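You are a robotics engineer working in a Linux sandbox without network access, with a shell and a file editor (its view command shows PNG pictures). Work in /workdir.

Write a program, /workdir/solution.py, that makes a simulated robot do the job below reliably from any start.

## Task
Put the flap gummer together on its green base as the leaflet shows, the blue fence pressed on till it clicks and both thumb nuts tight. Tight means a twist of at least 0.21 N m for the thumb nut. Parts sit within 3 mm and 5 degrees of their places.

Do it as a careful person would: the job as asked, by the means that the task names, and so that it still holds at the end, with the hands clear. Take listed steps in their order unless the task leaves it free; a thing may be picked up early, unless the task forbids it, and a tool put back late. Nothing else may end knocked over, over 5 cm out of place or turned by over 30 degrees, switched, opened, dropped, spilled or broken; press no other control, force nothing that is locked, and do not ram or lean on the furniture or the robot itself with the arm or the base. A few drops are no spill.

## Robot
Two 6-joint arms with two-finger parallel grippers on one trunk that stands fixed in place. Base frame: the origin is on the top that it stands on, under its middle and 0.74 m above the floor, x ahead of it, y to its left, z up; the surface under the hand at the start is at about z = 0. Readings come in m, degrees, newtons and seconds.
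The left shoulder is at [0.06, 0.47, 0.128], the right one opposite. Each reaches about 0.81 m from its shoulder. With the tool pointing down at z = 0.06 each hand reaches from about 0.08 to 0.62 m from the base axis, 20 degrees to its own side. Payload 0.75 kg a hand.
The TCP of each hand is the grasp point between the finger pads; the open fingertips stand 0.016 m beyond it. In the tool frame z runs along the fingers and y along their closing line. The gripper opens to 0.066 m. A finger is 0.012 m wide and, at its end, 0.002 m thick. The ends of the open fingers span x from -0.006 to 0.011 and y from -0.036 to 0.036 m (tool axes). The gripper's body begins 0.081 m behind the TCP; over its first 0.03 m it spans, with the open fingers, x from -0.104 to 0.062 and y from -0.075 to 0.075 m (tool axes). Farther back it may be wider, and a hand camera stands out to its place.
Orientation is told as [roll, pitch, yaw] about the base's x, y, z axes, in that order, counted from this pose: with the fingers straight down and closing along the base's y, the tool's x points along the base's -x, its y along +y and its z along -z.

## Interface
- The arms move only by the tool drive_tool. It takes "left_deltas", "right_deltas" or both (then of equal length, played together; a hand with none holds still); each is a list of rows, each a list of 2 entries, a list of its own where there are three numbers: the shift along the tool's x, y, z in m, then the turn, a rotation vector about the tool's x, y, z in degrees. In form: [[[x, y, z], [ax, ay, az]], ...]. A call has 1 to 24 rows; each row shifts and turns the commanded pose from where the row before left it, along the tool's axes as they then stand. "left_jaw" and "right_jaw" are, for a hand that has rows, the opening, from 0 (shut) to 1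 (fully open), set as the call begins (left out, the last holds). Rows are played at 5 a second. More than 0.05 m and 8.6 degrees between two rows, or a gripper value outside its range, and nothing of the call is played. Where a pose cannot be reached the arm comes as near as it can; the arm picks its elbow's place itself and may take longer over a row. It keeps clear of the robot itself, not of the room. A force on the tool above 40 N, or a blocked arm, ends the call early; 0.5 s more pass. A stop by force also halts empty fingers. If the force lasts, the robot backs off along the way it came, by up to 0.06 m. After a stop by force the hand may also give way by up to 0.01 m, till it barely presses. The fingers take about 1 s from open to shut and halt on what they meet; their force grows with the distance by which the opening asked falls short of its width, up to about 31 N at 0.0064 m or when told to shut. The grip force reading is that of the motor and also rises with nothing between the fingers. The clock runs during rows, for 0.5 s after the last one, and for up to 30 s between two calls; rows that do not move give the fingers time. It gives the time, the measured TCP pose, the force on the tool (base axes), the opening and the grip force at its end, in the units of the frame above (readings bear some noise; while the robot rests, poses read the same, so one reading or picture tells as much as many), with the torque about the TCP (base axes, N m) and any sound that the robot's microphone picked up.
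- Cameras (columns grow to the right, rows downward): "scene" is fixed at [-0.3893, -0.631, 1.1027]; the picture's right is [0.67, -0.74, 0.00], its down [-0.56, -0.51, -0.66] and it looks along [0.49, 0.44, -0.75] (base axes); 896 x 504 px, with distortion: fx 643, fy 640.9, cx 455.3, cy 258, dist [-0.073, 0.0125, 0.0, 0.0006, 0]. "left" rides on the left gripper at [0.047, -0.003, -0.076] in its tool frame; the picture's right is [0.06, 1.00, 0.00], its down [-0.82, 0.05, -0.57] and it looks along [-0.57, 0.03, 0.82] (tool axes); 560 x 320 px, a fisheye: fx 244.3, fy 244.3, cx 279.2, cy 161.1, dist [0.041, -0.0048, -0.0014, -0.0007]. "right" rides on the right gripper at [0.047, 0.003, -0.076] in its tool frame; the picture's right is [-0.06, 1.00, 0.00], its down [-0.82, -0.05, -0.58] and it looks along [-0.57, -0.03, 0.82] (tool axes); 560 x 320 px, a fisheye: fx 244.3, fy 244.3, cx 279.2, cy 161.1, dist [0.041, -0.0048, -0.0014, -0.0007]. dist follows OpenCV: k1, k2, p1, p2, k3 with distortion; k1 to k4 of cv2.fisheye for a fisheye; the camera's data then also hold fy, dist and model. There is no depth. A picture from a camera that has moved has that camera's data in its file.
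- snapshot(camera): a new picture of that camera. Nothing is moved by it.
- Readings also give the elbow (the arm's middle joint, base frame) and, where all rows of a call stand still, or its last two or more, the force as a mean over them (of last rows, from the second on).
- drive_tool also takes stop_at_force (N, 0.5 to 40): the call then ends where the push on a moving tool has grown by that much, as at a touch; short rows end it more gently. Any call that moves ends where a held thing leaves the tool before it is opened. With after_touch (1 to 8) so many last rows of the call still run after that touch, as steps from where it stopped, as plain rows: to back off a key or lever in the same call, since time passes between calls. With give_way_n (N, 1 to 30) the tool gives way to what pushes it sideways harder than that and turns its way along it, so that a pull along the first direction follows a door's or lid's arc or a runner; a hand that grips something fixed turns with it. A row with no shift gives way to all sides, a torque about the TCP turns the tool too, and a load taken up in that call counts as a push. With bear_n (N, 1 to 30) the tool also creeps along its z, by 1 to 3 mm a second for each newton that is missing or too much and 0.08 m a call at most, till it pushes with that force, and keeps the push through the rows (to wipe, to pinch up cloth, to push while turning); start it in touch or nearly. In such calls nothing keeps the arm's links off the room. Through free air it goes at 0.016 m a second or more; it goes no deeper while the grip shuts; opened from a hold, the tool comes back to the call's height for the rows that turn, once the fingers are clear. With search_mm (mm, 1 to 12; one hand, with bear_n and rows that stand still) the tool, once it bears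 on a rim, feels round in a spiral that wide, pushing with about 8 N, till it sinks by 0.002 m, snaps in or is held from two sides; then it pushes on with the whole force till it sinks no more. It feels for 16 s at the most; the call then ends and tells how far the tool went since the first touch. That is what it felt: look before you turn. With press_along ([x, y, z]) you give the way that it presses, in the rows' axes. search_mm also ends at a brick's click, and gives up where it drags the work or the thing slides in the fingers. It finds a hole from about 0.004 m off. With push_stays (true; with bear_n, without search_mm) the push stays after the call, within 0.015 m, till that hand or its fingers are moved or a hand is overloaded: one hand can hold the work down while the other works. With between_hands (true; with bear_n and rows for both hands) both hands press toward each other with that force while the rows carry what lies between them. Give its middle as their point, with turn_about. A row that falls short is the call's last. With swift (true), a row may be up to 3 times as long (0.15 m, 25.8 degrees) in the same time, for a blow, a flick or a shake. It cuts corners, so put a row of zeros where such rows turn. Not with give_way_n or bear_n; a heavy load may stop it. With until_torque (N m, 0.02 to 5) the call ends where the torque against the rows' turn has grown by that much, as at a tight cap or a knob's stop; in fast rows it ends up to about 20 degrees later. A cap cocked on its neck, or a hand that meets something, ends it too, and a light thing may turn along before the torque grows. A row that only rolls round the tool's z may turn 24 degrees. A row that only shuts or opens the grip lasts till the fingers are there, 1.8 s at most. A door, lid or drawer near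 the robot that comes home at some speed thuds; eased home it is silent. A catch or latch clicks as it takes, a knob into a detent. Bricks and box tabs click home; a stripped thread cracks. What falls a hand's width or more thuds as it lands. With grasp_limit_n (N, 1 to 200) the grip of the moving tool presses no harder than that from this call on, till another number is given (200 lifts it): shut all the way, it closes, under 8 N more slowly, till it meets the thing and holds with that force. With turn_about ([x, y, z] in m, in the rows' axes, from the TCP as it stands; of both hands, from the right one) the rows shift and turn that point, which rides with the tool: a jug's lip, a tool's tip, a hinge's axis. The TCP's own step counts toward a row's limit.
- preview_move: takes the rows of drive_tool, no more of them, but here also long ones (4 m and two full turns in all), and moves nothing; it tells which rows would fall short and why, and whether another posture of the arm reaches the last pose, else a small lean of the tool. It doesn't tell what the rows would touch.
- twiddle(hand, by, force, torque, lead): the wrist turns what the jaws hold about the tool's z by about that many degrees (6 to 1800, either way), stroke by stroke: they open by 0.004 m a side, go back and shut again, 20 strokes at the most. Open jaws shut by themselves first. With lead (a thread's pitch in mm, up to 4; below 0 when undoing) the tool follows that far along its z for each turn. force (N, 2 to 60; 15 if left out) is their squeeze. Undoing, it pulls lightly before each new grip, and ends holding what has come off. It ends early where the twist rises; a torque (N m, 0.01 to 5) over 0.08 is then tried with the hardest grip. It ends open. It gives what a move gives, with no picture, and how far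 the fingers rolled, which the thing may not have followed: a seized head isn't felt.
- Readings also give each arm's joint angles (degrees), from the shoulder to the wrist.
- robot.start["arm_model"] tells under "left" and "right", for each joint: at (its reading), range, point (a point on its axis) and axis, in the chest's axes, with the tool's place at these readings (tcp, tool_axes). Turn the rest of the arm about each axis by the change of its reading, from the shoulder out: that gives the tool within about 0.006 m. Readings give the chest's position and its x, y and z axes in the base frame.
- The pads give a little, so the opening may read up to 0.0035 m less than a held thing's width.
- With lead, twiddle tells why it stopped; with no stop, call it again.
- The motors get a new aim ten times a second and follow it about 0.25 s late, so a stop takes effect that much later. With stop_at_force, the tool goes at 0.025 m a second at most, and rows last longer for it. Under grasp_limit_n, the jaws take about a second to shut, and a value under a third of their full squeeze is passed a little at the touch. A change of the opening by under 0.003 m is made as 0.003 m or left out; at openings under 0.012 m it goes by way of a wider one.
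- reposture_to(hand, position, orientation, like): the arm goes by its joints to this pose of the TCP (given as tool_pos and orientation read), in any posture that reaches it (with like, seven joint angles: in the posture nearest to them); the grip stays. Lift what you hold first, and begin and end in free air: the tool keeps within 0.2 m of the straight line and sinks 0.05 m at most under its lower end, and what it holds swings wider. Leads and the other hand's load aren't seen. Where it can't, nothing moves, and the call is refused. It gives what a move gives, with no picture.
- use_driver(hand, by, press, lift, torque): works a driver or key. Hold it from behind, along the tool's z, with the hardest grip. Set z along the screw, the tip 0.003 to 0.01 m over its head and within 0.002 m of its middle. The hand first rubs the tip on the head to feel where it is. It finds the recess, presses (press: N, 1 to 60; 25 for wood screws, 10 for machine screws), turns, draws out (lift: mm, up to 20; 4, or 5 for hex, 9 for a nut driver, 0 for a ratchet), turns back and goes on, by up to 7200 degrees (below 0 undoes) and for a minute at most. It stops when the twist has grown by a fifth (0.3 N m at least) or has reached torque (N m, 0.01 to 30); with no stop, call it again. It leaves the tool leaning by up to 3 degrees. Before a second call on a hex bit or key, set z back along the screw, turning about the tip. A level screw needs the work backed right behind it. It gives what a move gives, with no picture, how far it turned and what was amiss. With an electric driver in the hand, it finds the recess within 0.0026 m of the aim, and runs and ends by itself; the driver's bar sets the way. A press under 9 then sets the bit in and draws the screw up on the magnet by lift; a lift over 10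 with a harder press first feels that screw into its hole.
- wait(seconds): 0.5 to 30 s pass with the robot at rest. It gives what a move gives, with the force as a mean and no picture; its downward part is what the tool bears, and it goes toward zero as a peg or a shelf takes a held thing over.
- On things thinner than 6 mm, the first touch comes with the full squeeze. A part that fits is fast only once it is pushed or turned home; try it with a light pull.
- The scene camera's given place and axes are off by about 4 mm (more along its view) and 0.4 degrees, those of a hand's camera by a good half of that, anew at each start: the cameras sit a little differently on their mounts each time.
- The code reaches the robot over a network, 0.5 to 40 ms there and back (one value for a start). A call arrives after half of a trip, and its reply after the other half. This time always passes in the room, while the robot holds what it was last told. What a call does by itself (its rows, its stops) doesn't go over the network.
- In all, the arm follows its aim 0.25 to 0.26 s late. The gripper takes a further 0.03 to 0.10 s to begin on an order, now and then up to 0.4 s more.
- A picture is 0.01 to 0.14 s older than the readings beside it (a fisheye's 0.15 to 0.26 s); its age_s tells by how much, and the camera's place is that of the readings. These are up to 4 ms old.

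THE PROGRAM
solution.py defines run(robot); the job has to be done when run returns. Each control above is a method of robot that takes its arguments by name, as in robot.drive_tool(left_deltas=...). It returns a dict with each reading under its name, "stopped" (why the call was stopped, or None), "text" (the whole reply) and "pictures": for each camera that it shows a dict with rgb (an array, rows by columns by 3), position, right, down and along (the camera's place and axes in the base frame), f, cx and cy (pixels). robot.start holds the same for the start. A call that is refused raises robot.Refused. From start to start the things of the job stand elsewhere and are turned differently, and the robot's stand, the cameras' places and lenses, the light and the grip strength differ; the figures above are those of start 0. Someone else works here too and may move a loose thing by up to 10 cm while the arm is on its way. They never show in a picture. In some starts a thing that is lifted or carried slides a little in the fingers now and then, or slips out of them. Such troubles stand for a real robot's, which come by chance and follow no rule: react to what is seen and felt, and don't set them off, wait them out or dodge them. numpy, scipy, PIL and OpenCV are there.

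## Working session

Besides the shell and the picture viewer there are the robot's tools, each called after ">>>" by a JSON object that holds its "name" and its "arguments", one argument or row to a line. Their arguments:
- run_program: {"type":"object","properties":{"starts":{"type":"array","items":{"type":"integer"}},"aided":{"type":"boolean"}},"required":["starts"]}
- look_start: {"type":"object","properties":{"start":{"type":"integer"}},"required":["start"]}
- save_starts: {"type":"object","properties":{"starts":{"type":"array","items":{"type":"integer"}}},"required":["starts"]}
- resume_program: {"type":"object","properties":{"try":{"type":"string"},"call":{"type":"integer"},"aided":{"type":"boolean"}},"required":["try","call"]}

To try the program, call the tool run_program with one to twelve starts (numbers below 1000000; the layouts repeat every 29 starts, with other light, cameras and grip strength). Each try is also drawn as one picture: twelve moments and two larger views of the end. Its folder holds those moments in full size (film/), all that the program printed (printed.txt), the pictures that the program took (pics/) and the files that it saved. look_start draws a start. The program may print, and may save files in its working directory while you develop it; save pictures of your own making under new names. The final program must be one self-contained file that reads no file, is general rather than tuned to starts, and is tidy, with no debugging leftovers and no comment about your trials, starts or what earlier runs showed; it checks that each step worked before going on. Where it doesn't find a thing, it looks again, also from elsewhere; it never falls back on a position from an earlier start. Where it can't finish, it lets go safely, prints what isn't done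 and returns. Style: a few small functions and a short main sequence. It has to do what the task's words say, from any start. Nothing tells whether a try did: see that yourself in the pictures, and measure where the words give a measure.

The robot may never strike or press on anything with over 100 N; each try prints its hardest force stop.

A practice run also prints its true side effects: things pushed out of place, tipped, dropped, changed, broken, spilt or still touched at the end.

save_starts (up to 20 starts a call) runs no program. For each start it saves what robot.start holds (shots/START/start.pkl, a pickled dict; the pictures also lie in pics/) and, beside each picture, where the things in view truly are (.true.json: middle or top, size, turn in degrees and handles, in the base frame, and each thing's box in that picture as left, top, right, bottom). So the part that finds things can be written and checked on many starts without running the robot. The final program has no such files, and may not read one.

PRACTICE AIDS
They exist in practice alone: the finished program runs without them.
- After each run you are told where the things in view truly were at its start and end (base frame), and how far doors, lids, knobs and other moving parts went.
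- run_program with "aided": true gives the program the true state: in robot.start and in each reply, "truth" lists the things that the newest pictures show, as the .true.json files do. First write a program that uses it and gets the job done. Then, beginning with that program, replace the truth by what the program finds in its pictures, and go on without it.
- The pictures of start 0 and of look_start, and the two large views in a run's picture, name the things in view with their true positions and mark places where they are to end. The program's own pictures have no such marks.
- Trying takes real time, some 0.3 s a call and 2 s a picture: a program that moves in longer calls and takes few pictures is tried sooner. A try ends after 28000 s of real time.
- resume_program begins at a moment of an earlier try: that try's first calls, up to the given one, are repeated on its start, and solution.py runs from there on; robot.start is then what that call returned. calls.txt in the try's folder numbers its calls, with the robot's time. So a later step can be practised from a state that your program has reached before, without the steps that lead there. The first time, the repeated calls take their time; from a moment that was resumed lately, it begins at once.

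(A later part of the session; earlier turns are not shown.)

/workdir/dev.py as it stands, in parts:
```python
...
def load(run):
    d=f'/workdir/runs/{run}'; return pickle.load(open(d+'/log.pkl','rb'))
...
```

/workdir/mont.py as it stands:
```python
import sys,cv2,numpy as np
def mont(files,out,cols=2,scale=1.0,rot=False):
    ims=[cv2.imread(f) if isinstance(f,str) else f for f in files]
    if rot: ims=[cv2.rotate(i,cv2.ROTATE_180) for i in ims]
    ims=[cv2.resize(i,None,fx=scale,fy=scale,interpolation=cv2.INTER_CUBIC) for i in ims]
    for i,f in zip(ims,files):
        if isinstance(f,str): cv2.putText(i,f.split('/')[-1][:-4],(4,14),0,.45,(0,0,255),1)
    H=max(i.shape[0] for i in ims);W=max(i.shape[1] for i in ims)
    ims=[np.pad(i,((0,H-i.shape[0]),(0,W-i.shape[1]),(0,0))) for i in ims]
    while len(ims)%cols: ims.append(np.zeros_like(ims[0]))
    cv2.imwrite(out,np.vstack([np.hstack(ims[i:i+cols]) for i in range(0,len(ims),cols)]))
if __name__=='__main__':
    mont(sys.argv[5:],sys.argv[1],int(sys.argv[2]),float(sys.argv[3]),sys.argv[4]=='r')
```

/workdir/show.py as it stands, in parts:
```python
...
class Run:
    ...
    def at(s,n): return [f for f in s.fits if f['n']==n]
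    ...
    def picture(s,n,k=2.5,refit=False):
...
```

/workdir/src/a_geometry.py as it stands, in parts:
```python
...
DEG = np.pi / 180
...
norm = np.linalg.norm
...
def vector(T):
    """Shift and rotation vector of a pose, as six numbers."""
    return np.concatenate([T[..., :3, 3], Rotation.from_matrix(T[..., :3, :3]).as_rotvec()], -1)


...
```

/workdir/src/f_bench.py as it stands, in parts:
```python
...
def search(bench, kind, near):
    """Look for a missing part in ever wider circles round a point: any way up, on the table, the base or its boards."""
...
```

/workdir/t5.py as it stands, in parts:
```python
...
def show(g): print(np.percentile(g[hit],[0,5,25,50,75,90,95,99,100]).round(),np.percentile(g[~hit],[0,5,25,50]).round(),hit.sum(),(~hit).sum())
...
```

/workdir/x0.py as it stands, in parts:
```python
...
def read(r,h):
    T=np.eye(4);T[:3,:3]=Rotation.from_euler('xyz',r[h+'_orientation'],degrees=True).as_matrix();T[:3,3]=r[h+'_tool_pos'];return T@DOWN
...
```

View /workdir/v/a.png

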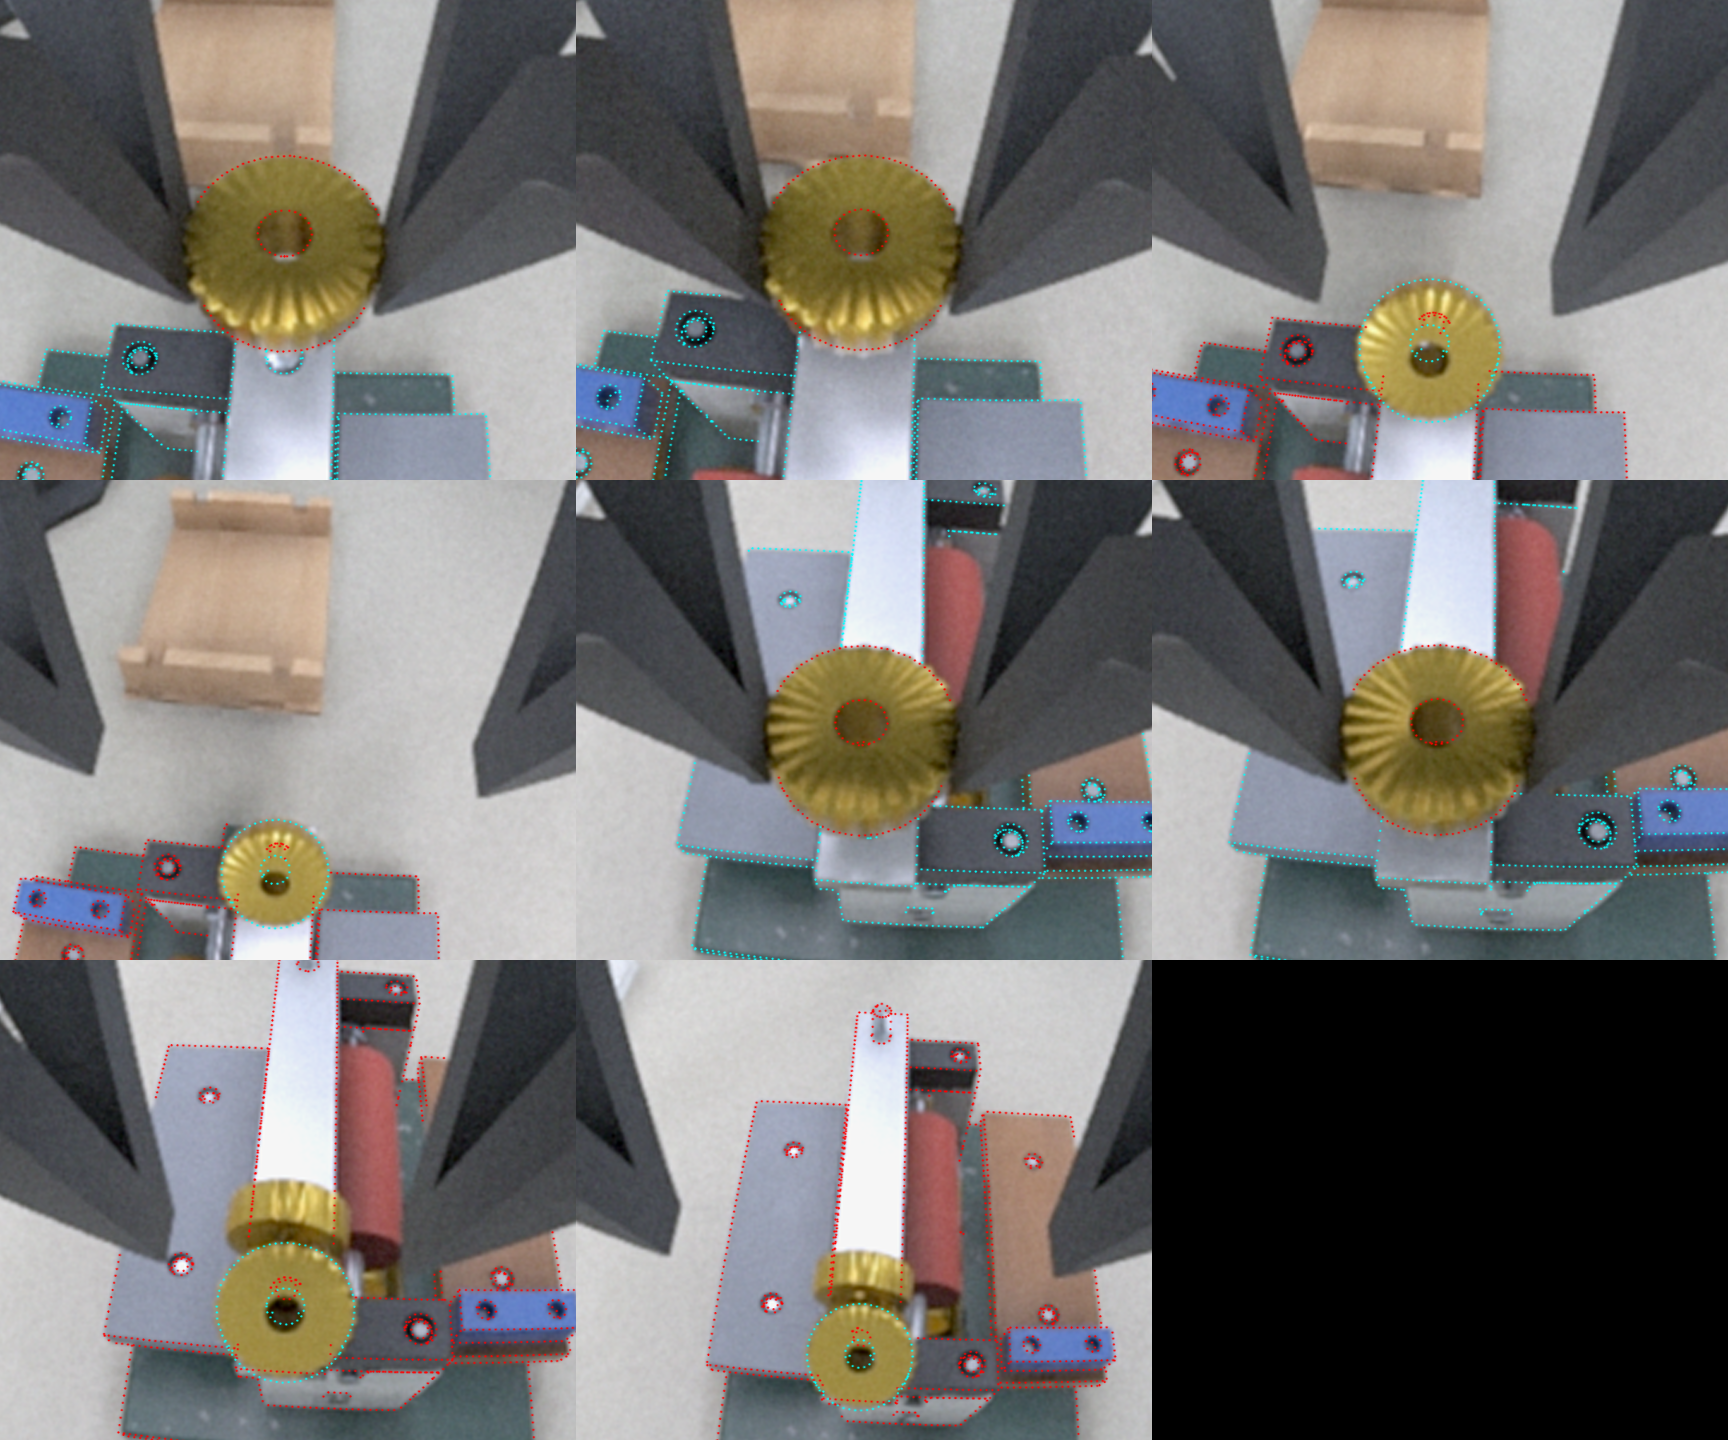

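```bash
cd /workdir && cat tl.py; cat > t119.py <<'E'
from dev import *
import sys
run=sys.argv[1]; a,b=int(sys.argv[2]),int(sys.argv[3]); name=sys.argv[4]
start,log=pickle.load(open(f'runs/{run}/log.pkl','rb'))
for n in range(a,b+1):
    nm,kw,r=log[n-1]
    if not isinstance(r,dict): continue
    tr=r.get('truth') or []
    out=[(t['name'],(np.array(t.get('middle',t.get('centre',t.get('top'))))*1e3).round(1).tolist(),t.get('size')) for t in tr if name in t['name'] or 'tie bar' in t['name']]
    print(n,nm,out)
print(tr[0] if tr else None)
E
python t119.py 050_start119 656 700 nut
```

```text
"""tl.py RUN name [from to]: timeline of the truth of things with that name, when it changes"""
import sys,pickle
st,log=pickle.load(open(f'/workdir/runs/{sys.argv[1]}/log.pkl','rb')); last=None
lo,hi=(int(sys.argv[3]),int(sys.argv[4])) if len(sys.argv)>3 else (0,1e9)
for n,(name,kw,r) in enumerate(log,1):
    if isinstance(r,dict) and r.get('truth') and lo<=n<=hi:
        now=sorted((*[round(c*1000) for c in t['centre']],t['yaw'],t.get('tilt')) for t in r['truth'] if any(w in t['name'] for w in sys.argv[2].split(',')))
        if now and now!=last: print(n,name,*now); last=now
656 drive_tool [('tie bar', [331.0, 50.0, 106.0], [0.176, 0.024, 0.01]), ('thumb nut', [482.0, -92.0, 8.0], [0.031, 0.031, 0.015]), ('thumb nut', [463.0, 115.0, 8.0], [0.031, 0.031, 0.015])]
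657 snapshot [('tie bar', [331.0, 50.0, 106.0], [0.176, 0.024, 0.01]), ('thumb nut', [482.0, -92.0, 8.0], [0.031, 0.031, 0.015]), ('thumb nut', [463.0, 115.0, 8.0], [0.031, 0.031, 0.015])]
658 drive_tool [('tie bar', [331.0, 50.0, 106.0], [0.176, 0.024, 0.01]), ('thumb nut', [482.0, -92.0, 8.0], [0.031, 0.031, 0.015]), ('thumb nut', [463.0, 115.0, 8.0], [0.031, 0.031, 0.015])]
659 drive_tool [('tie bar', [331.0, 50.0, 106.0], [0.176, 0.024, 0.01]), ('thumb nut', [482.0, -92.0, 8.0], [0.031, 0.031, 0.015]), ('thumb nut', [463.0, 115.0, 8.0], [0.031, 0.031, 0.015])]
660 drive_tool [('tie bar', [331.0, 50.0, 106.0], [0.176, 0.024, 0.01]), ('thumb nut', [482.0, -92.0, 8.0], [0.031, 0.031, 0.015]), ('thumb nut', [463.0, 115.0, 8.0], [0.031, 0.031, 0.015])]
661 drive_tool [('tie bar', [331.0, 50.0, 106.0], [0.176, 0.024, 0.01]), ('thumb nut', [482.0, -92.0, 8.0], [0.031, 0.031, 0.015]), ('thumb nut', [462.0, 115.0, 68.0], [0.031, 0.031, 0.015])]
662 snapshot [('tie bar', [331.0, 50.0, 106.0], [0.176, 0.024, 0.01]), ('thumb nut', [482.0, -92.0, 8.0], [0.031, 0.031, 0.015]), ('thumb nut', [462.0, 115.0, 68.0], [0.031, 0.031, 0.015])]
663 reposture_to [('tie bar', [331.0, 50.0, 106.0], [0.176, 0.024, 0.01]), ('thumb nut', [482.0, -92.0, 8.0], [0.031, 0.031, 0.015]), ('thumb nut', [462.0, 114.0, 69.0], [0.031, 0.031, 0.015])]
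664 drive_tool [('tie bar', [331.0, 50.0, 106.0], [0.176, 0.024, 0.01]), ('thumb nut', [482.0, -92.0, 8.0], [0.031, 0.031, 0.015]), ('thumb nut', [332.0, 120.0, 164.0], [0.031, 0.031, 0.015])]
665 snapshot [('tie bar', [331.0, 50.0, 106.0], [0.176, 0.024, 0.01]), ('thumb nut', [482.0, -92.0, 8.0], [0.031, 0.031, 0.015]), ('thumb nut', [332.0, 120.0, 164.0], [0.031, 0.031, 0.015])]
666 drive_tool [('tie bar', [331.0, 50.0, 106.0], [0.176, 0.024, 0.01]), ('thumb nut', [482.0, -92.0, 8.0], [0.031, 0.031, 0.015]), ('thumb nut', [332.0, 120.0, 144.0], [0.031, 0.031, 0.015])]
667 snapshot [('tie bar', [331.0, 50.0, 106.0], [0.176, 0.024, 0.01]), ('thumb nut', [482.0, -92.0, 8.0], [0.031, 0.031, 0.015]), ('thumb nut', [332.0, 120.0, 144.0], [0.031, 0.031, 0.015])]
668 drive_tool [('tie bar', [331.0, 50.0, 106.0], [0.176, 0.024, 0.01]), ('thumb nut', [482.0, -92.0, 8.0], [0.031, 0.031, 0.015]), ('thumb nut', [331.0, 119.0, 143.0], [0.031, 0.031, 0.015])]
669 drive_tool [('tie bar', [331.0, 50.0, 106.0], [0.176, 0.024, 0.01]), ('thumb nut', [482.0, -92.0, 8.0], [0.031, 0.031, 0.015]), ('thumb nut', [332.0, 120.0, 143.0], [0.031, 0.031, 0.015])]
670 drive_tool [('tie bar', [331.0, 50.0, 106.0], [0.176, 0.024, 0.01]), ('thumb nut', [482.0, -92.0, 8.0], [0.031, 0.031, 0.015]), ('thumb nut', [332.0, 119.0, 135.0], [0.031, 0.031, 0.015])]
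671 drive_tool [('tie bar', [331.0, 50.0, 106.0], [0.176, 0.024, 0.01]), ('thumb nut', [482.0, -92.0, 8.0], [0.031, 0.031, 0.015]), ('thumb nut', [332.0, 119.0, 136.0], [0.031, 0.031, 0.015])]
672 drive_tool [('tie bar', [331.0, 50.0, 106.0], [0.176, 0.024, 0.01]), ('thumb nut', [482.0, -92.0, 8.0], [0.031, 0.031, 0.015]), ('thumb nut', [332.0, 117.0, 134.0], [0.031, 0.031, 0.015])]
673 drive_tool [('tie bar', [331.0, 50.0, 106.0], [0.176, 0.024, 0.01]), ('thumb nut', [482.0, -92.0, 8.0], [0.031, 0.031, 0.015]), ('thumb nut', [331.0, 116.0, 130.0], [0.031, 0.031, 0.015])]
674 reposture_to [('tie bar', [331.0, 50.0, 106.0], [0.176, 0.024, 0.01]), ('thumb nut', [482.0, -92.0, 8.0], [0.031, 0.031, 0.015]), ('thumb nut', [331.0, 116.0, 130.0], [0.031, 0.031, 0.015])]
675 drive_tool [('tie bar', [331.0, 50.0, 106.0], [0.176, 0.024, 0.01]), ('thumb nut', [482.0, -92.0, 8.0], [0.031, 0.031, 0.015]), ('thumb nut', [331.0, 116.0, 130.0], [0.031, 0.031, 0.015])]
676 drive_tool [('tie bar', [331.0, 50.0, 106.0], [0.176, 0.024, 0.01]), ('thumb nut', [482.0, -92.0, 8.0], [0.031, 0.031, 0.015]), ('thumb nut', [331.0, 116.0, 131.0], [0.031, 0.031, 0.015])]
677 drive_tool [('tie bar', [331.0, 50.0, 106.0], [0.176, 0.024, 0.01]), ('thumb nut', [482.0, -92.0, 8.0], [0.031, 0.031, 0.015]), ('thumb nut', [331.0, 116.0, 131.0], [0.031, 0.031, 0.015])]
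678 drive_tool [('tie bar', [331.0, 50.0, 106.0], [0.176, 0.024, 0.01]), ('thumb nut', [482.0, -92.0, 8.0], [0.031, 0.031, 0.015]), ('thumb nut', [331.0, 116.0, 131.0], [0.031, 0.031, 0.015])]
679 snapshot [('tie bar', [331.0, 50.0, 106.0], [0.176, 0.024, 0.01]), ('thumb nut', [482.0, -92.0, 8.0], [0.031, 0.031, 0.015]), ('thumb nut', [331.0, 116.0, 131.0], [0.031, 0.031, 0.015])]
680 drive_tool [('tie bar', [331.0, 50.0, 106.0], [0.176, 0.024, 0.01]), ('thumb nut', [482.0, -92.0, 8.0], [0.031, 0.031, 0.015]), ('thumb nut', [331.0, 116.0, 131.0], [0.031, 0.031, 0.015])]
681 snapshot [('tie bar', [331.0, 50.0, 106.0], [0.176, 0.024, 0.01]), ('thumb nut', [482.0, -92.0, 8.0], [0.031, 0.031, 0.015]), ('thumb nut', [331.0, 116.0, 131.0], [0.031, 0.031, 0.015])]
682 drive_tool [('tie bar', [331.0, 50.0, 106.0], [0.176, 0.024, 0.01]), ('thumb nut', [482.0, -92.0, 8.0], [0.031, 0.031, 0.015]), ('thumb nut', [331.0, 116.0, 131.0], [0.031, 0.031, 0.015])]
683 snapshot [('tie bar', [331.0, 50.0, 106.0], [0.176, 0.024, 0.01]), ('thumb nut', [482.0, -92.0, 8.0], [0.031, 0.031, 0.015]), ('thumb nut', [331.0, 116.0, 131.0], [0.031, 0.031, 0.015])]
684 drive_tool [('tie bar', [331.0, 50.0, 106.0], [0.176, 0.024, 0.01]), ('thumb nut', [482.0, -92.0, 8.0], [0.031, 0.031, 0.015]), ('thumb nut', [331.0, 116.0, 131.0], [0.031, 0.031, 0.015])]
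685 drive_tool [('tie bar', [331.0, 50.0, 106.0], [0.176, 0.024, 0.01]), ('thumb nut', [482.0, -92.0, 8.0], [0.031, 0.031, 0.015]), ('thumb nut', [331.0, 116.0, 131.0], [0.031, 0.031, 0.015])]
686 drive_tool [('tie bar', [331.0, 50.0, 106.0], [0.176, 0.024, 0.01]), ('thumb nut', [482.0, -92.0, 8.0], [0.031, 0.031, 0.015]), ('thumb nut', [331.0, 116.0, 131.0], [0.031, 0.031, 0.015])]
687 reposture_to [('tie bar', [331.0, 50.0, 106.0], [0.176, 0.024, 0.01]), ('thumb nut', [482.0, -92.0, 8.0], [0.031, 0.031, 0.015]), ('thumb nut', [331.0, 116.0, 131.0], [0.031, 0.031, 0.015])]
688 drive_tool [('tie bar', [331.0, 50.0, 106.0], [0.176, 0.024, 0.01]), ('thumb nut', [482.0, -92.0, 8.0], [0.031, 0.031, 0.015]), ('thumb nut', [331.0, 116.0, 131.0], [0.031, 0.031, 0.015])]
689 snapshot [('tie bar', [331.0, 50.0, 106.0], [0.176, 0.024, 0.01]), ('thumb nut', [482.0, -92.0, 8.0], [0.031, 0.031, 0.015]), ('thumb nut', [331.0, 116.0, 131.0], [0.031, 0.031, 0.015])]
690 drive_tool [('tie bar', [331.0, 50.0, 106.0], [0.176, 0.024, 0.01]), ('thumb nut', [482.0, -92.0, 8.0], [0.031, 0.031, 0.015]), ('thumb nut', [331.0, 116.0, 131.0], [0.031, 0.031, 0.015])]
691 snapshot [('tie bar', [331.0, 50.0, 106.0], [0.176, 0.024, 0.01]), ('thumb nut', [482.0, -92.0, 8.0], [0.031, 0.031, 0.015]), ('thumb nut', [331.0, 116.0, 131.0], [0.031, 0.031, 0.015])]
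692 drive_tool [('tie bar', [331.0, 50.0, 106.0], [0.176, 0.024, 0.01]), ('thumb nut', [482.0, -92.0, 8.0], [0.031, 0.031, 0.015]), ('thumb nut', [331.0, 116.0, 131.0], [0.031, 0.031, 0.015])]
693 snapshot [('tie bar', [331.0, 50.0, 106.0], [0.176, 0.024, 0.01]), ('thumb nut', [482.0, -92.0, 8.0], [0.031, 0.031, 0.015]), ('thumb nut', [331.0, 116.0, 131.0], [0.031, 0.031, 0.015])]
694 drive_tool [('tie bar', [331.0, 50.0, 106.0], [0.176, 0.024, 0.01]), ('thumb nut', [482.0, -92.0, 8.0], [0.031, 0.031, 0.015]), ('thumb nut', [331.0, 116.0, 131.0], [0.031, 0.031, 0.015])]
695 drive_tool [('tie bar', [331.0, 50.0, 106.0], [0.176, 0.024, 0.01]), ('thumb nut', [482.0, -92.0, 8.0], [0.031, 0.031, 0.015]), ('thumb nut', [331.0, 116.0, 131.0], [0.031, 0.031, 0.015])]
696 drive_tool [('tie bar', [331.0, 50.0, 106.0], [0.176, 0.024, 0.01]), ('thumb nut', [482.0, -92.0, 8.0], [0.031, 0.031, 0.015]), ('thumb nut', [331.0, 116.0, 131.0], [0.031, 0.031, 0.015])]
697 drive_tool [('tie bar', [331.0, 50.0, 106.0], [0.176, 0.024, 0.01]), ('thumb nut', [482.0, -92.0, 8.0], [0.031, 0.031, 0.015]), ('thumb nut', [331.0, 116.0, 131.0], [0.031, 0.031, 0.015])]
698 drive_tool [('tie bar', [331.0, 50.0, 106.0], [0.176, 0.024, 0.01]), ('thumb nut', [482.0, -92.0, 8.0], [0.031, 0.031, 0.015]), ('thumb nut', [331.0, 113.0, 128.0], [0.031, 0.031, 0.015])]
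699 drive_tool [('tie bar', [331.0, 50.0, 106.0], [0.176, 0.024, 0.01]), ('thumb nut', [482.0, -92.0, 8.0], [0.031, 0.031, 0.015]), ('thumb nut', [330.0, 108.0, 126.0], [0.031, 0.031, 0.015])]
700 drive_tool [('tie bar', [331.0, 50.0, 106.0], [0.176, 0.024, 0.01]), ('thumb nut', [482.0, -92.0, 8.0], [0.031, 0.031, 0.015]), ('thumb nut', [330.0, 108.0, 126.0], [0.031, 0.031, 0.015])]
{'name': 'paste pan', 'centre': [0.311, 0.05, 0.023], 'size': [0.1, 0.052, 0.022], 'yaw': -90.0, 'tilt': 0, 'foot_top_z': [0.012, 0.034]}
```

```bash
cd /workdir && python tl.py 050_start119 nut 660 700; cat > tnut.py <<'E'
import sys,pickle,glob,re,numpy as np,os
from scipy.spatial.transform import Rotation
rows=[]
for d in sorted(glob.glob('runs/0[3-5]*')):
    if not os.path.exists(d+'/log.pkl'): continue
    txt=open(d+'/printed.txt').read().split('\n')
    if not any('MOVE thumb nut' in l for l in txt): continue
    try: st,log=pickle.load(open(d+'/log.pkl','rb'))
    except Exception: continue
    first=int(txt[0].split()[0]) if txt[0].split() and txt[0].split()[0].isdigit() else 0
    if first>100: continue
    i=0
    while i<len(txt):
        l=txt[i]
        if 'MOVE thumb nut' in l and ' seat ' in l:
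            side=l.split()[4]; j=i+1; seg=[]
            while j<len(txt) and 'MOVE' not in txt[j]: seg.append(txt[j]); j+=1
            dip=[s for s in seg if 'dipped' in s]; op=[k for k,s in enumerate(seg) if 'opened' in s]; chk=[s for s in seg if 'check base' in s]
            held=[s for s in seg if ' held ' in s]
            if dip and op and chk:
                n=int(dip[0].split()[0]); m=int(chk[-1].split()[0])
                def nut(k):
                    r=log[k-1][2]; t=[t for t in r.get('truth') or [] if 'nut' in t['name'] and t['centre'][2]>.1]
                    p=np.array(r.get(side+'_tool_pos') or log[k-2][2][side+'_tool_pos'])
                    return min(t,key=lambda t:np.linalg.norm(np.array(t['centre'])-p)) if t else None
                a,b=nut(n-1),nut(m)
                if a and b:
                    r=log[n-1][2]; yaw=np.radians(r[side+'_orientation'][2])
                    e=(np.array(a['centre'])-b['centre'])[:2]*1e3
                    ex=-(e[0]*np.cos(yaw)+e[1]*np.sin(yaw)); ey=-e[0]*np.sin(yaw)+e[1]*np.cos(yaw)
                    last=[s for s in seg[:op[0]] if 'lowered' in s or 'caught' in s or 'dipped' in s][-1]
                    v=[float(x) for x in re.search(r'\[(.*?)\|',last).group(1).split()]
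                    h=[float(x) for x in re.search(r'\[(.*?)\|',held[-1]).group(1).split()]
                    rows.append((ex,ey,*v,*h))
                    print(d[5:],side[0],'err tool x %.1f y %.1f'%(ex,ey),'final',v,'held',held[-1].split()[2],h,'caught',sum('caught' in s for s in seg),'z',round(b['centre'][2]*1e3),b.get('tilt'))
            i=j
        else: i+=1
R=np.array(rows); print(len(R),R.mean(0).round(2),R.std(0).round(2)); print(np.corrcoef(R.T).round(2))
E
python tnut.py | tail -110
```

```text
660 drive_tool (463, 115, 8, -132.0, 0) (482, -92, 8, -122.0, 0)
661 drive_tool (462, 115, 68, -133.0, 0) (482, -92, 8, -122.0, 0)
663 reposture_to (462, 114, 69, -133.0, 0) (482, -92, 8, -122.0, 0)
664 drive_tool (332, 120, 164, -26.0, 1) (482, -92, 8, -122.0, 0)
666 drive_tool (332, 120, 144, -26.0, 1) (482, -92, 8, -122.0, 0)
668 drive_tool (331, 119, 143, -26.0, 1) (482, -92, 8, -122.0, 0)
669 drive_tool (332, 120, 143, -26.0, 1) (482, -92, 8, -122.0, 0)
670 drive_tool (332, 119, 135, -26.0, 2) (482, -92, 8, -122.0, 0)
671 drive_tool (332, 119, 136, -26.0, 1) (482, -92, 8, -122.0, 0)
672 drive_tool (332, 117, 134, -22.0, 15) (482, -92, 8, -122.0, 0)
673 drive_tool (331, 116, 130, -9.0, 45) (482, -92, 8, -122.0, 0)
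676 drive_tool (331, 116, 131, -9.0, 45) (482, -92, 8, -122.0, 0)
698 drive_tool (331, 113, 128, -7.0, 67) (482, -92, 8, -122.0, 0)
699 drive_tool (330, 108, 126, 0.0, 90) (482, -92, 8, -122.0, 0)
032_start32 l err tool x -0.0 y -1.0 final [0.0, -0.2, 0.1] held 0.86 [1.6, 0.0, -3.1] caught 0 z 126 0
032_start32 r err tool x -1.0 y -0.0 final [-0.6, 0.3, 0.4] held 0.81 [0.7, -0.2, -2.3] caught 0 z 126 0Traceback (most recent call last):
  File "/workdir/tnut.py", line 33, in <module>
    h=[float(x) for x in re.search(r'\[(.*?)\|',held[-1]).group(1).split()]
                         ^^^^^^^^^^^^^^^^^^^^^^^^^^^^^^^^^^^^^^
AttributeError: 'NoneType' object has no attribute 'group'
```

```bash
cd /workdir && sed -i "s/held=\[s for s in seg if ' held ' in s\]/held=[s for s in seg if '    held ' in s]/" tnut.py && python tnut.py | tail -130
```

```text
032_start32 l err tool x -0.0 y -1.0 final [0.0, -0.2, 0.1] held 0.86 [1.6, 0.0, -3.1] caught 0 z 126 0
032_start32 r err tool x -1.0 y -0.0 final [-0.6, 0.3, 0.4] held 0.81 [0.7, -0.2, -2.3] caught 0 z 126 0
032_start34 l err tool x 1.1 y -0.9 final [0.9, 0.5, -0.7] held 0.72 [0.3, 0.1, -1.4] caught 1 z 126 0
032_start34 r err tool x -0.0 y 0.0 final [0.7, 0.4, -0.6] held 0.64 [0.3, 0.1, -1.2] caught 0 z 126 0
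032_start37 l err tool x -1.1 y 0.9 final [-0.7, -0.4, 0.2] held 0.62 [1.9, 0.1, -0.4] caught 1 z 126 0
032_start37 r err tool x 1.0 y -0.0 final [0.8, -0.0, -1.4] held 0.69 [-0.5, -0.1, 0.5] caught 0 z 126 0
032_start39 l err tool x 1.0 y 0.0 final [1.4, -0.2, -1.8] held 0.55 [0.7, 0.1, -0.9] caught 0 z 126 0
032_start39 l err tool x -0.0 y 0.0 final [0.1, -0.1, -0.1] held 0.69 [-0.6, 0.1, 1.4] caught 0 z 126 0
032_start49 l err tool x 1.0 y -0.0 final [1.2, 0.3, -0.4] held 0.65 [1.7, 0.3, 0.3] caught 0 z 126 0
032_start49 r err tool x 0.0 y -1.0 final [-0.2, -0.3, 0.7] held 0.72 [0.9, -0.1, -2.8] caught 0 z 126 0
034_start44 l err tool x -0.0 y 1.0 final [0.2, 0.3, 0.1] held 0.77 [-0.4, 0.0, -1.9] caught 1 z 126 0
034_start44 l err tool x 1.0 y 0.0 final [1.5, -0.1, 1.3] held 0.62 [-0.2, 0.2, -1.0] caught 1 z 126 0
034_start45 l err tool x -0.1 y -1.0 final [1.1, 0.3, -0.6] held 0.57 [0.1, 0.1, 0.3] caught 0 z 126 0
034_start45 r err tool x 1.0 y 0.0 final [1.0, -0.0, -0.5] held 0.62 [0.1, 0.1, -1.6] caught 0 z 126 0
034_start46 l err tool x 0.0 y 0.0 final [-0.1, -0.8, -0.6] held 0.87 [0.9, 0.1, -0.6] caught 0 z 126 0
034_start46 r err tool x 0.0 y -1.0 final [0.2, -0.5, 0.6] held 0.86 [0.4, -0.2, -2.0] caught 0 z 126 0
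034_start47 l err tool x -0.0 y 0.0 final [-0.3, 0.2, 0.4] held 0.80 [-0.0, 0.0, -2.7] caught 0 z 126 0
034_start47 r err tool x -1.0 y -0.1 final [0.2, -0.4, 0.1] held 0.71 [0.7, -0.1, -2.6] caught 0 z 126 0
034_start52 l err tool x -0.0 y 0.0 final [-0.3, 0.0, -0.4] held 0.75 [1.2, 0.0, -3.0] caught 0 z 126 0
034_start52 r err tool x 1.0 y 0.0 final [0.6, -0.0, -0.1] held 0.72 [-0.1, 0.1, -1.7] caught 0 z 126 0
037_start58 l err tool x 0.0 y 0.0 final [-0.2, -0.4, 0.5] held 0.82 [-1.4, 0.0, -1.1] caught 0 z 126 0
037_start58 r err tool x -0.0 y -0.0 final [1.2, 0.1, 0.0] held 0.76 [-3.4, -0.0, -0.6] caught 0 z 126 0
037_start59 l err tool x 0.0 y -1.0 final [0.3, 0.3, 1.2] held 0.81 [-0.5, 0.1, -0.5] caught 0 z 126 0
037_start59 l err tool x -1.0 y -0.0 final [0.2, 0.2, -0.2] held 0.75 [-1.8, 0.1, -1.0] caught 0 z 126 0
037_start60 l err tool x 1.0 y -1.0 final [0.8, 0.4, 0.4] held 0.79 [1.7, 0.2, -1.7] caught 1 z 126 0
037_start60 l err tool x -1.0 y 0.0 final [0.9, 0.4, 1.2] held 0.89 [0.4, 0.1, -2.8] caught 0 z 126 0
037_start62 l err tool x 0.9 y -1.1 final [0.6, 0.6, -0.0] held 0.77 [-0.4, 0.1, 0.3] caught 1 z 126 0
037_start62 r err tool x -0.0 y 0.0 final [0.2, -0.4, -0.8] held 0.71 [-1.6, -0.0, 0.6] caught 0 z 126 0
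037_start64 l err tool x 1.0 y 0.0 final [1.5, -0.4, -0.3] held 0.75 [0.8, 0.2, -1.3] caught 0 z 126 0
037_start64 r err tool x -1.0 y -0.0 final [0.7, -0.5, 0.3] held 0.85 [0.3, -0.2, -1.3] caught 0 z 126 0
037_start65 l err tool x 1.0 y 1.0 final [0.8, -0.4, -0.5] held 0.69 [0.1, 0.1, -1.0] caught 0 z 126 0
037_start65 r err tool x -0.0 y -1.0 final [0.6, -1.0, 0.1] held 0.84 [-1.5, -0.1, -0.3] caught 0 z 126 0
037_start67 l err tool x 1.0 y -0.1 final [0.2, -0.7, 0.7] held 0.72 [2.0, 0.2, -2.6] caught 0 z 126 0
037_start67 r err tool x 1.0 y -1.0 final [0.4, 0.4, -0.1] held 0.72 [-0.1, -0.1, -2.3] caught 0 z 126 0
037_start69 l err tool x 1.0 y -1.0 final [-0.1, 0.0, 1.2] held 0.89 [0.4, 0.1, -0.3] caught 0 z 126 0
037_start69 r err tool x 0.0 y 0.0 final [0.1, 0.3, 0.5] held 0.77 [-0.7, -0.2, -0.4] caught 1 z 126 0
038_start70 l err tool x -0.0 y 0.0 final [-0.2, -0.3, 0.4] held 0.82 [0.3, 0.1, -1.4] caught 0 z 126 0
038_start70 r err tool x 1.0 y -0.0 final [1.1, 0.4, 0.1] held 0.71 [1.8, -0.0, -1.7] caught 0 z 126 0
038_start71 l err tool x -1.0 y 0.0 final [0.4, -0.4, 0.8] held 0.86 [0.6, 0.1, -0.6] caught 0 z 126 0
038_start71 r err tool x -0.0 y 0.0 final [-0.0, -0.0, -0.4] held 0.66 [-1.8, -0.2, 0.4] caught 0 z 126 0
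038_start72 l err tool x -0.0 y -0.0 final [0.0, -0.4, -0.1] held 0.80 [1.7, 0.1, -1.8] caught 0 z 126 0
038_start72 r err tool x 1.0 y -1.0 final [1.0, 0.8, 0.2] held 0.69 [0.4, 0.1, -2.8] caught 0 z 126 0
038_start77 l err tool x -1.0 y -0.1 final [0.5, 0.3, 1.0] held 0.76 [-1.0, 0.1, -1.9] caught 0 z 126 0
038_start77 r err tool x -2.0 y -0.1 final [0.3, 0.8, 0.3] held 0.86 [-2.8, -0.1, 0.4] caught 0 z 126 0
038_start80 l err tool x -0.0 y 0.0 final [1.0, -0.6, 0.1] held 0.79 [-0.2, 0.1, -0.0] caught 0 z 126 0
038_start80 l err tool x -1.0 y -1.0 final [0.8, -0.8, 0.5] held 0.80 [0.9, 0.1, 0.2] caught 1 z 126 0
038_start82 l err tool x -0.0 y -0.0 final [0.0, 0.5, 0.2] held 0.64 [-0.5, 0.1, -1.2] caught 0 z 126 0
038_start82 r err tool x -0.0 y 0.0 final [0.5, 0.1, 1.1] held 0.76 [0.5, 0.0, -1.1] caught 0 z 126 0
038_start84 l err tool x -0.0 y -1.0 final [0.2, -0.4, 0.1] held 0.77 [-0.3, 0.1, -0.8] caught 0 z 126 0
038_start84 r err tool x 1.0 y 1.0 final [0.4, -0.2, 0.0] held 0.72 [-1.2, 0.1, -0.5] caught 0 z 126 0
038_start86 l err tool x -0.0 y 0.0 final [0.3, -0.2, -0.0] held 0.74 [0.7, 0.1, -1.8] caught 0 z 126 0
038_start86 r err tool x 1.0 y 0.1 final [0.8, 0.1, 0.7] held 0.83 [-0.9, -0.0, -1.3] caught 0 z 126 0
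043_start79 l err tool x 1.0 y -1.0 final [0.6, 0.7, 0.0] held 0.70 [0.9, 0.1, -1.3] caught 1 z 126 0
043_start79 r err tool x -1.0 y 1.0 final [1.0, 0.4, -0.3] held 0.76 [-0.6, -0.2, -2.1] caught 1 z 126 0
043_start83 l err tool x -0.0 y 1.0 final [0.3, -0.4, -0.2] held 0.70 [0.6, 0.1, -2.9] caught 0 z 126 0
043_start83 r err tool x 1.0 y -0.0 final [-0.3, 0.3, -0.7] held 0.70 [0.6, -0.3, -1.7] caught 0 z 126 0
043_start87 l err tool x -0.0 y 0.0 final [0.0, 0.6, -0.3] held 0.63 [1.0, 0.1, -0.4] caught 0 z 126 0
043_start87 r err tool x 2.0 y 0.0 final [0.8, 0.4, -0.7] held 0.69 [0.9, 0.0, -1.6] caught 0 z 126 0
043_start88 l err tool x -0.0 y 0.0 final [-0.5, 0.1, 0.0] held 0.78 [0.5, 0.0, -2.1] caught 0 z 126 0
043_start88 l err tool x -0.0 y 1.0 final [-0.5, -0.7, 0.5] held 0.82 [-0.8, 0.1, -0.8] caught 0 z 126 0
043_start90 l err tool x 0.0 y 0.0 final [0.2, 0.1, -0.1] held 0.80 [1.9, -0.0, -3.4] caught 0 z 126 0
043_start90 r err tool x -0.0 y 0.0 final [0.8, 0.6, -0.1] held 0.84 [-1.5, -0.1, -1.6] caught 0 z 126 0
043_start93 l err tool x -0.0 y 1.0 final [0.6, -0.6, -0.4] held 0.63 [0.5, 0.1, -2.0] caught 0 z 126 0
043_start93 r err tool x 0.0 y -1.0 final [-0.1, -0.5, 0.1] held 0.79 [0.8, -0.2, -1.3] caught 0 z 126 0
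043_start94 l err tool x -0.0 y 0.0 final [-0.2, 0.5, -0.4] held 0.76 [1.2, 0.1, -0.6] caught 0 z 126 0
043_start94 r err tool x -1.0 y 0.0 final [0.5, 0.5, -0.7] held 0.75 [0.1, -0.1, 1.4] caught 0 z 126 0
050_start111 l err tool x -1.0 y 1.0 final [0.0, -0.0, -0.5] held 0.80 [-1.7, -0.0, 0.7] caught 0 z 126 0
050_start111 r err tool x 0.1 y -1.0 final [0.0, -0.1, -0.4] held 0.70 [-0.2, -0.1, -1.7] caught 0 z 126 0
050_start112 l err tool x -0.0 y -0.0 final [1.0, 0.8, 0.0] held 0.69 [-0.8, 0.2, -0.7] caught 0 z 126 0
050_start112 r err tool x 1.0 y -0.0 final [0.3, 0.6, -0.3] held 0.79 [0.3, -0.1, -2.3] caught 0 z 126 0
050_start114 l err tool x -1.0 y -0.0 final [-0.8, -1.0, 0.5] held 0.69 [0.0, 0.1, 0.3] caught 0 z 126 0
050_start114 r err tool x -0.0 y 0.0 final [-0.0, -0.6, -0.3] held 0.76 [-2.1, -0.1, 0.2] caught 0 z 126 0
050_start115 l err tool x 0.1 y -1.0 final [0.5, -0.5, 0.8] held 0.73 [0.9, 0.1, -3.4] caught 0 z 126 0
050_start115 r err tool x 1.0 y 0.1 final [0.6, 0.8, 0.2] held 0.68 [0.3, 0.0, -1.5] caught 0 z 126 0
050_start116 l err tool x -0.0 y -1.0 final [0.2, 0.5, 0.6] held 0.65 [0.5, 0.0, -2.0] caught 1 z 126 0
050_start116 r err tool x 1.0 y -1.0 final [1.6, 1.2, -0.5] held 0.61 [1.0, 0.1, -3.0] caught 0 z 126 0
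050_start117 l err tool x 2.0 y 0.0 final [1.5, -0.3, -0.7] held 0.61 [-1.1, 0.2, -0.8] caught 0 z 126 0
050_start117 l err tool x -0.0 y 0.0 final [0.5, -0.8, -0.3] held 0.59 [0.7, 0.2, -2.5] caught 0 z 126 0
050_start118 l err tool x 1.0 y -1.0 final [0.4, 0.6, -1.3] held 0.73 [-0.5, 0.1, -1.6] caught 1 z 126 0
050_start118 l err tool x 1.0 y -1.0 final [1.3, 0.9, -0.4] held 0.63 [-1.2, 0.2, -0.2] caught 0 z 126 0
050_start119 l err tool x -4.0 y -1.0 final [-3.8, 0.0, -1.1] held 0.57 [-0.7, 0.1, -1.6] caught 1 z 131 45
050_start119 l err tool x -3.0 y 0.0 final [4.1, 0.2, 2.9] held 0.76 [-0.7, 0.1, 1.3] caught 3 z 131 34
050_start121 l err tool x -1.0 y -1.0 final [0.2, -0.4, 0.9] held 0.77 [2.1, 0.1, -1.0] caught 1 z 126 0
050_start121 r err tool x 1.0 y -0.0 final [0.1, -0.2, -1.5] held 0.69 [-0.0, 0.0, 0.4] caught 0 z 126 0
84 [ 0.08 -0.18  0.4   0.02  0.01  0.06  0.04 -1.17] [0.95 0.6  0.81 0.48 0.69 1.09 0.12 1.14]
[[ 1.   -0.07  0.31  0.15 -0.32  0.18  0.16 -0.15]
 [-0.07  1.    0.02 -0.17 -0.09 -0.15 -0.01  0.1 ]
 [ 0.31  0.02  1.    0.21  0.21 -0.05  0.22  0.15]
 [ 0.15 -0.17  0.21  1.   -0.08 -0.09 -0.02 -0.07]
 [-0.32 -0.09  0.21 -0.08  1.    0.05  0.06 -0.07]
 [ 0.18 -0.15 -0.05 -0.09  0.05  1.    0.21 -0.44]
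 [ 0.16 -0.01  0.22 -0.02  0.06  0.21  1.    0.07]
 [-0.15  0.1   0.15 -0.07 -0.07 -0.44  0.07  1.  ]]
```

```bash
cd /workdir && python tl.py 050_start119 nut 950 970; python tl.py 050_start119 cap,bar,base 640 670; grep -n "base \[" runs/050_start119/printed.txt | head -2; python - <<'E'
import sys; sys.argv=['x']
exec(open('/workdir/show.py').read().split("if __name__")[0])
R=Run('050_start119')
for n in (665,667,954,956):
    for f in R.at(n):
        print(n,f['who'],f['bodies'][0][0],'%.2f'%f['share'],(f['pose'][:3,3]*1e3).round(1),(vector(f['pose'])[3:]/DEG).round(1),'tool',(f['tool'][:3,3]*1e3).round(1))
ims=[R.picture(n,5)[500:1300,900:1900] for n in (662,665,667,956)]
mont([cv2.resize(i,None,fx=.8,fy=.8) for i in ims],'/workdir/v/a.png',2)
E
```

```text
950 drive_tool (254, 37, 130, -87.0, 0) (330, 108, 126, 0.0, 90)
951 snapshot (254, 36, 130, -87.0, 0) (330, 108, 126, 0.0, 90)
952 reposture_to (254, 36, 131, -87.0, 0) (330, 108, 126, 0.0, 90)
953 drive_tool (330, 108, 126, 0.0, 90) (332, 127, 162, -90.0, 0)
955 drive_tool (331, 108, 126, 0.0, 90) (331, 123, 144, -91.0, 2)
957 drive_tool (331, 107, 126, -1.0, 90) (333, 123, 140, -94.0, 26)
958 drive_tool (331, 126, 131, -96.0, 34) (332, 105, 126, -3.0, 90)
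960 drive_tool (331, 126, 131, -97.0, 36) (332, 105, 126, -3.0, 90)
962 drive_tool (331, 127, 131, -98.0, 37) (332, 105, 126, -3.0, 90)
964 drive_tool (331, 126, 131, -97.0, 35) (332, 105, 126, -3.0, 90)
967 drive_tool (331, 126, 131, -96.0, 34) (332, 105, 126, -3.0, 90)
640 drive_tool (312, -22, 93, -90.0, 0) (313, 122, 93, -90.0, 0) (331, 50, 106, 90.0, 0)
1:  93 base [310.4 48.4 0.0 | 0.0 0.0 0.1]
665 ['check_hold', 'sight'] thumb nut 0.60 [329.2 120.3 154.7] [-0.4  0.1 90.1] tool [329.3 121.2 172.1]
665 ['check_hold', 'sight'] thumb nut 0.61 [329.2 119.7 155. ] [-2.4  2.1 90.1] tool [329.3 121.2 172.1]
665 ['fit_base', 'view_of_base'] base 0.76 [310.9  48.3   0.3] [ 0.1 -0.2  0.5] tool [329.3 121.2 172.1]
667 ['check_hold', 'sight'] thumb nut 0.57 [329.4 120.8 134. ] [-0.5 -0.  90.4] tool [329.4 121.2 151.8]
667 ['check_hold', 'sight'] thumb nut 0.64 [329.4 121.1 133.2] [-1.3  0.8 90.4] tool [329.4 121.2 151.8]
667 ['fit_base', 'view_of_base'] base 0.74 [310.3  48.2   0.4] [-0.  -0.1  0.3] tool [329.4 121.2 151.8]
954 ['check_hold', 'sight'] thumb nut 0.66 [329.9 124.9 152.9] [ 0.4 -0.1 90.6] tool [329.9 124.4 173.9]
954 ['check_hold', 'sight'] thumb nut 0.76 [329.7 125.9 154.1] [ 2.7 -2.3 90.6] tool [329.9 124.4 173.9]
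954 ['fit_base', 'view_of_base'] base 0.73 [309.1  49.1  -0.9] [-0.1 -0.  -0.2] tool [329.9 124.4 173.9]
956 ['check_hold', 'sight'] thumb nut 0.76 [328.8 120.8 135.4] [-0.1  0.  90. ] tool [328.7 120.5 156.2]
956 ['fit_base', 'view_of_base'] base 0.71 [310.   48.5  -0.3] [-0.1 -0.  -0. ] tool [328.7 120.5 156.2]
956 ['fit_base', 'view_of_base'] base 0.71 [310.   48.5  -0.3] [-0.2 -0.  -0. ] tool [328.7 120.5 156.2]
956 ['fit_base', 'view_of_base'] base 0.71 [310.   48.5  -0.3] [-0.2 -0.  -0. ] tool [328.7 120.5 156.2]
```

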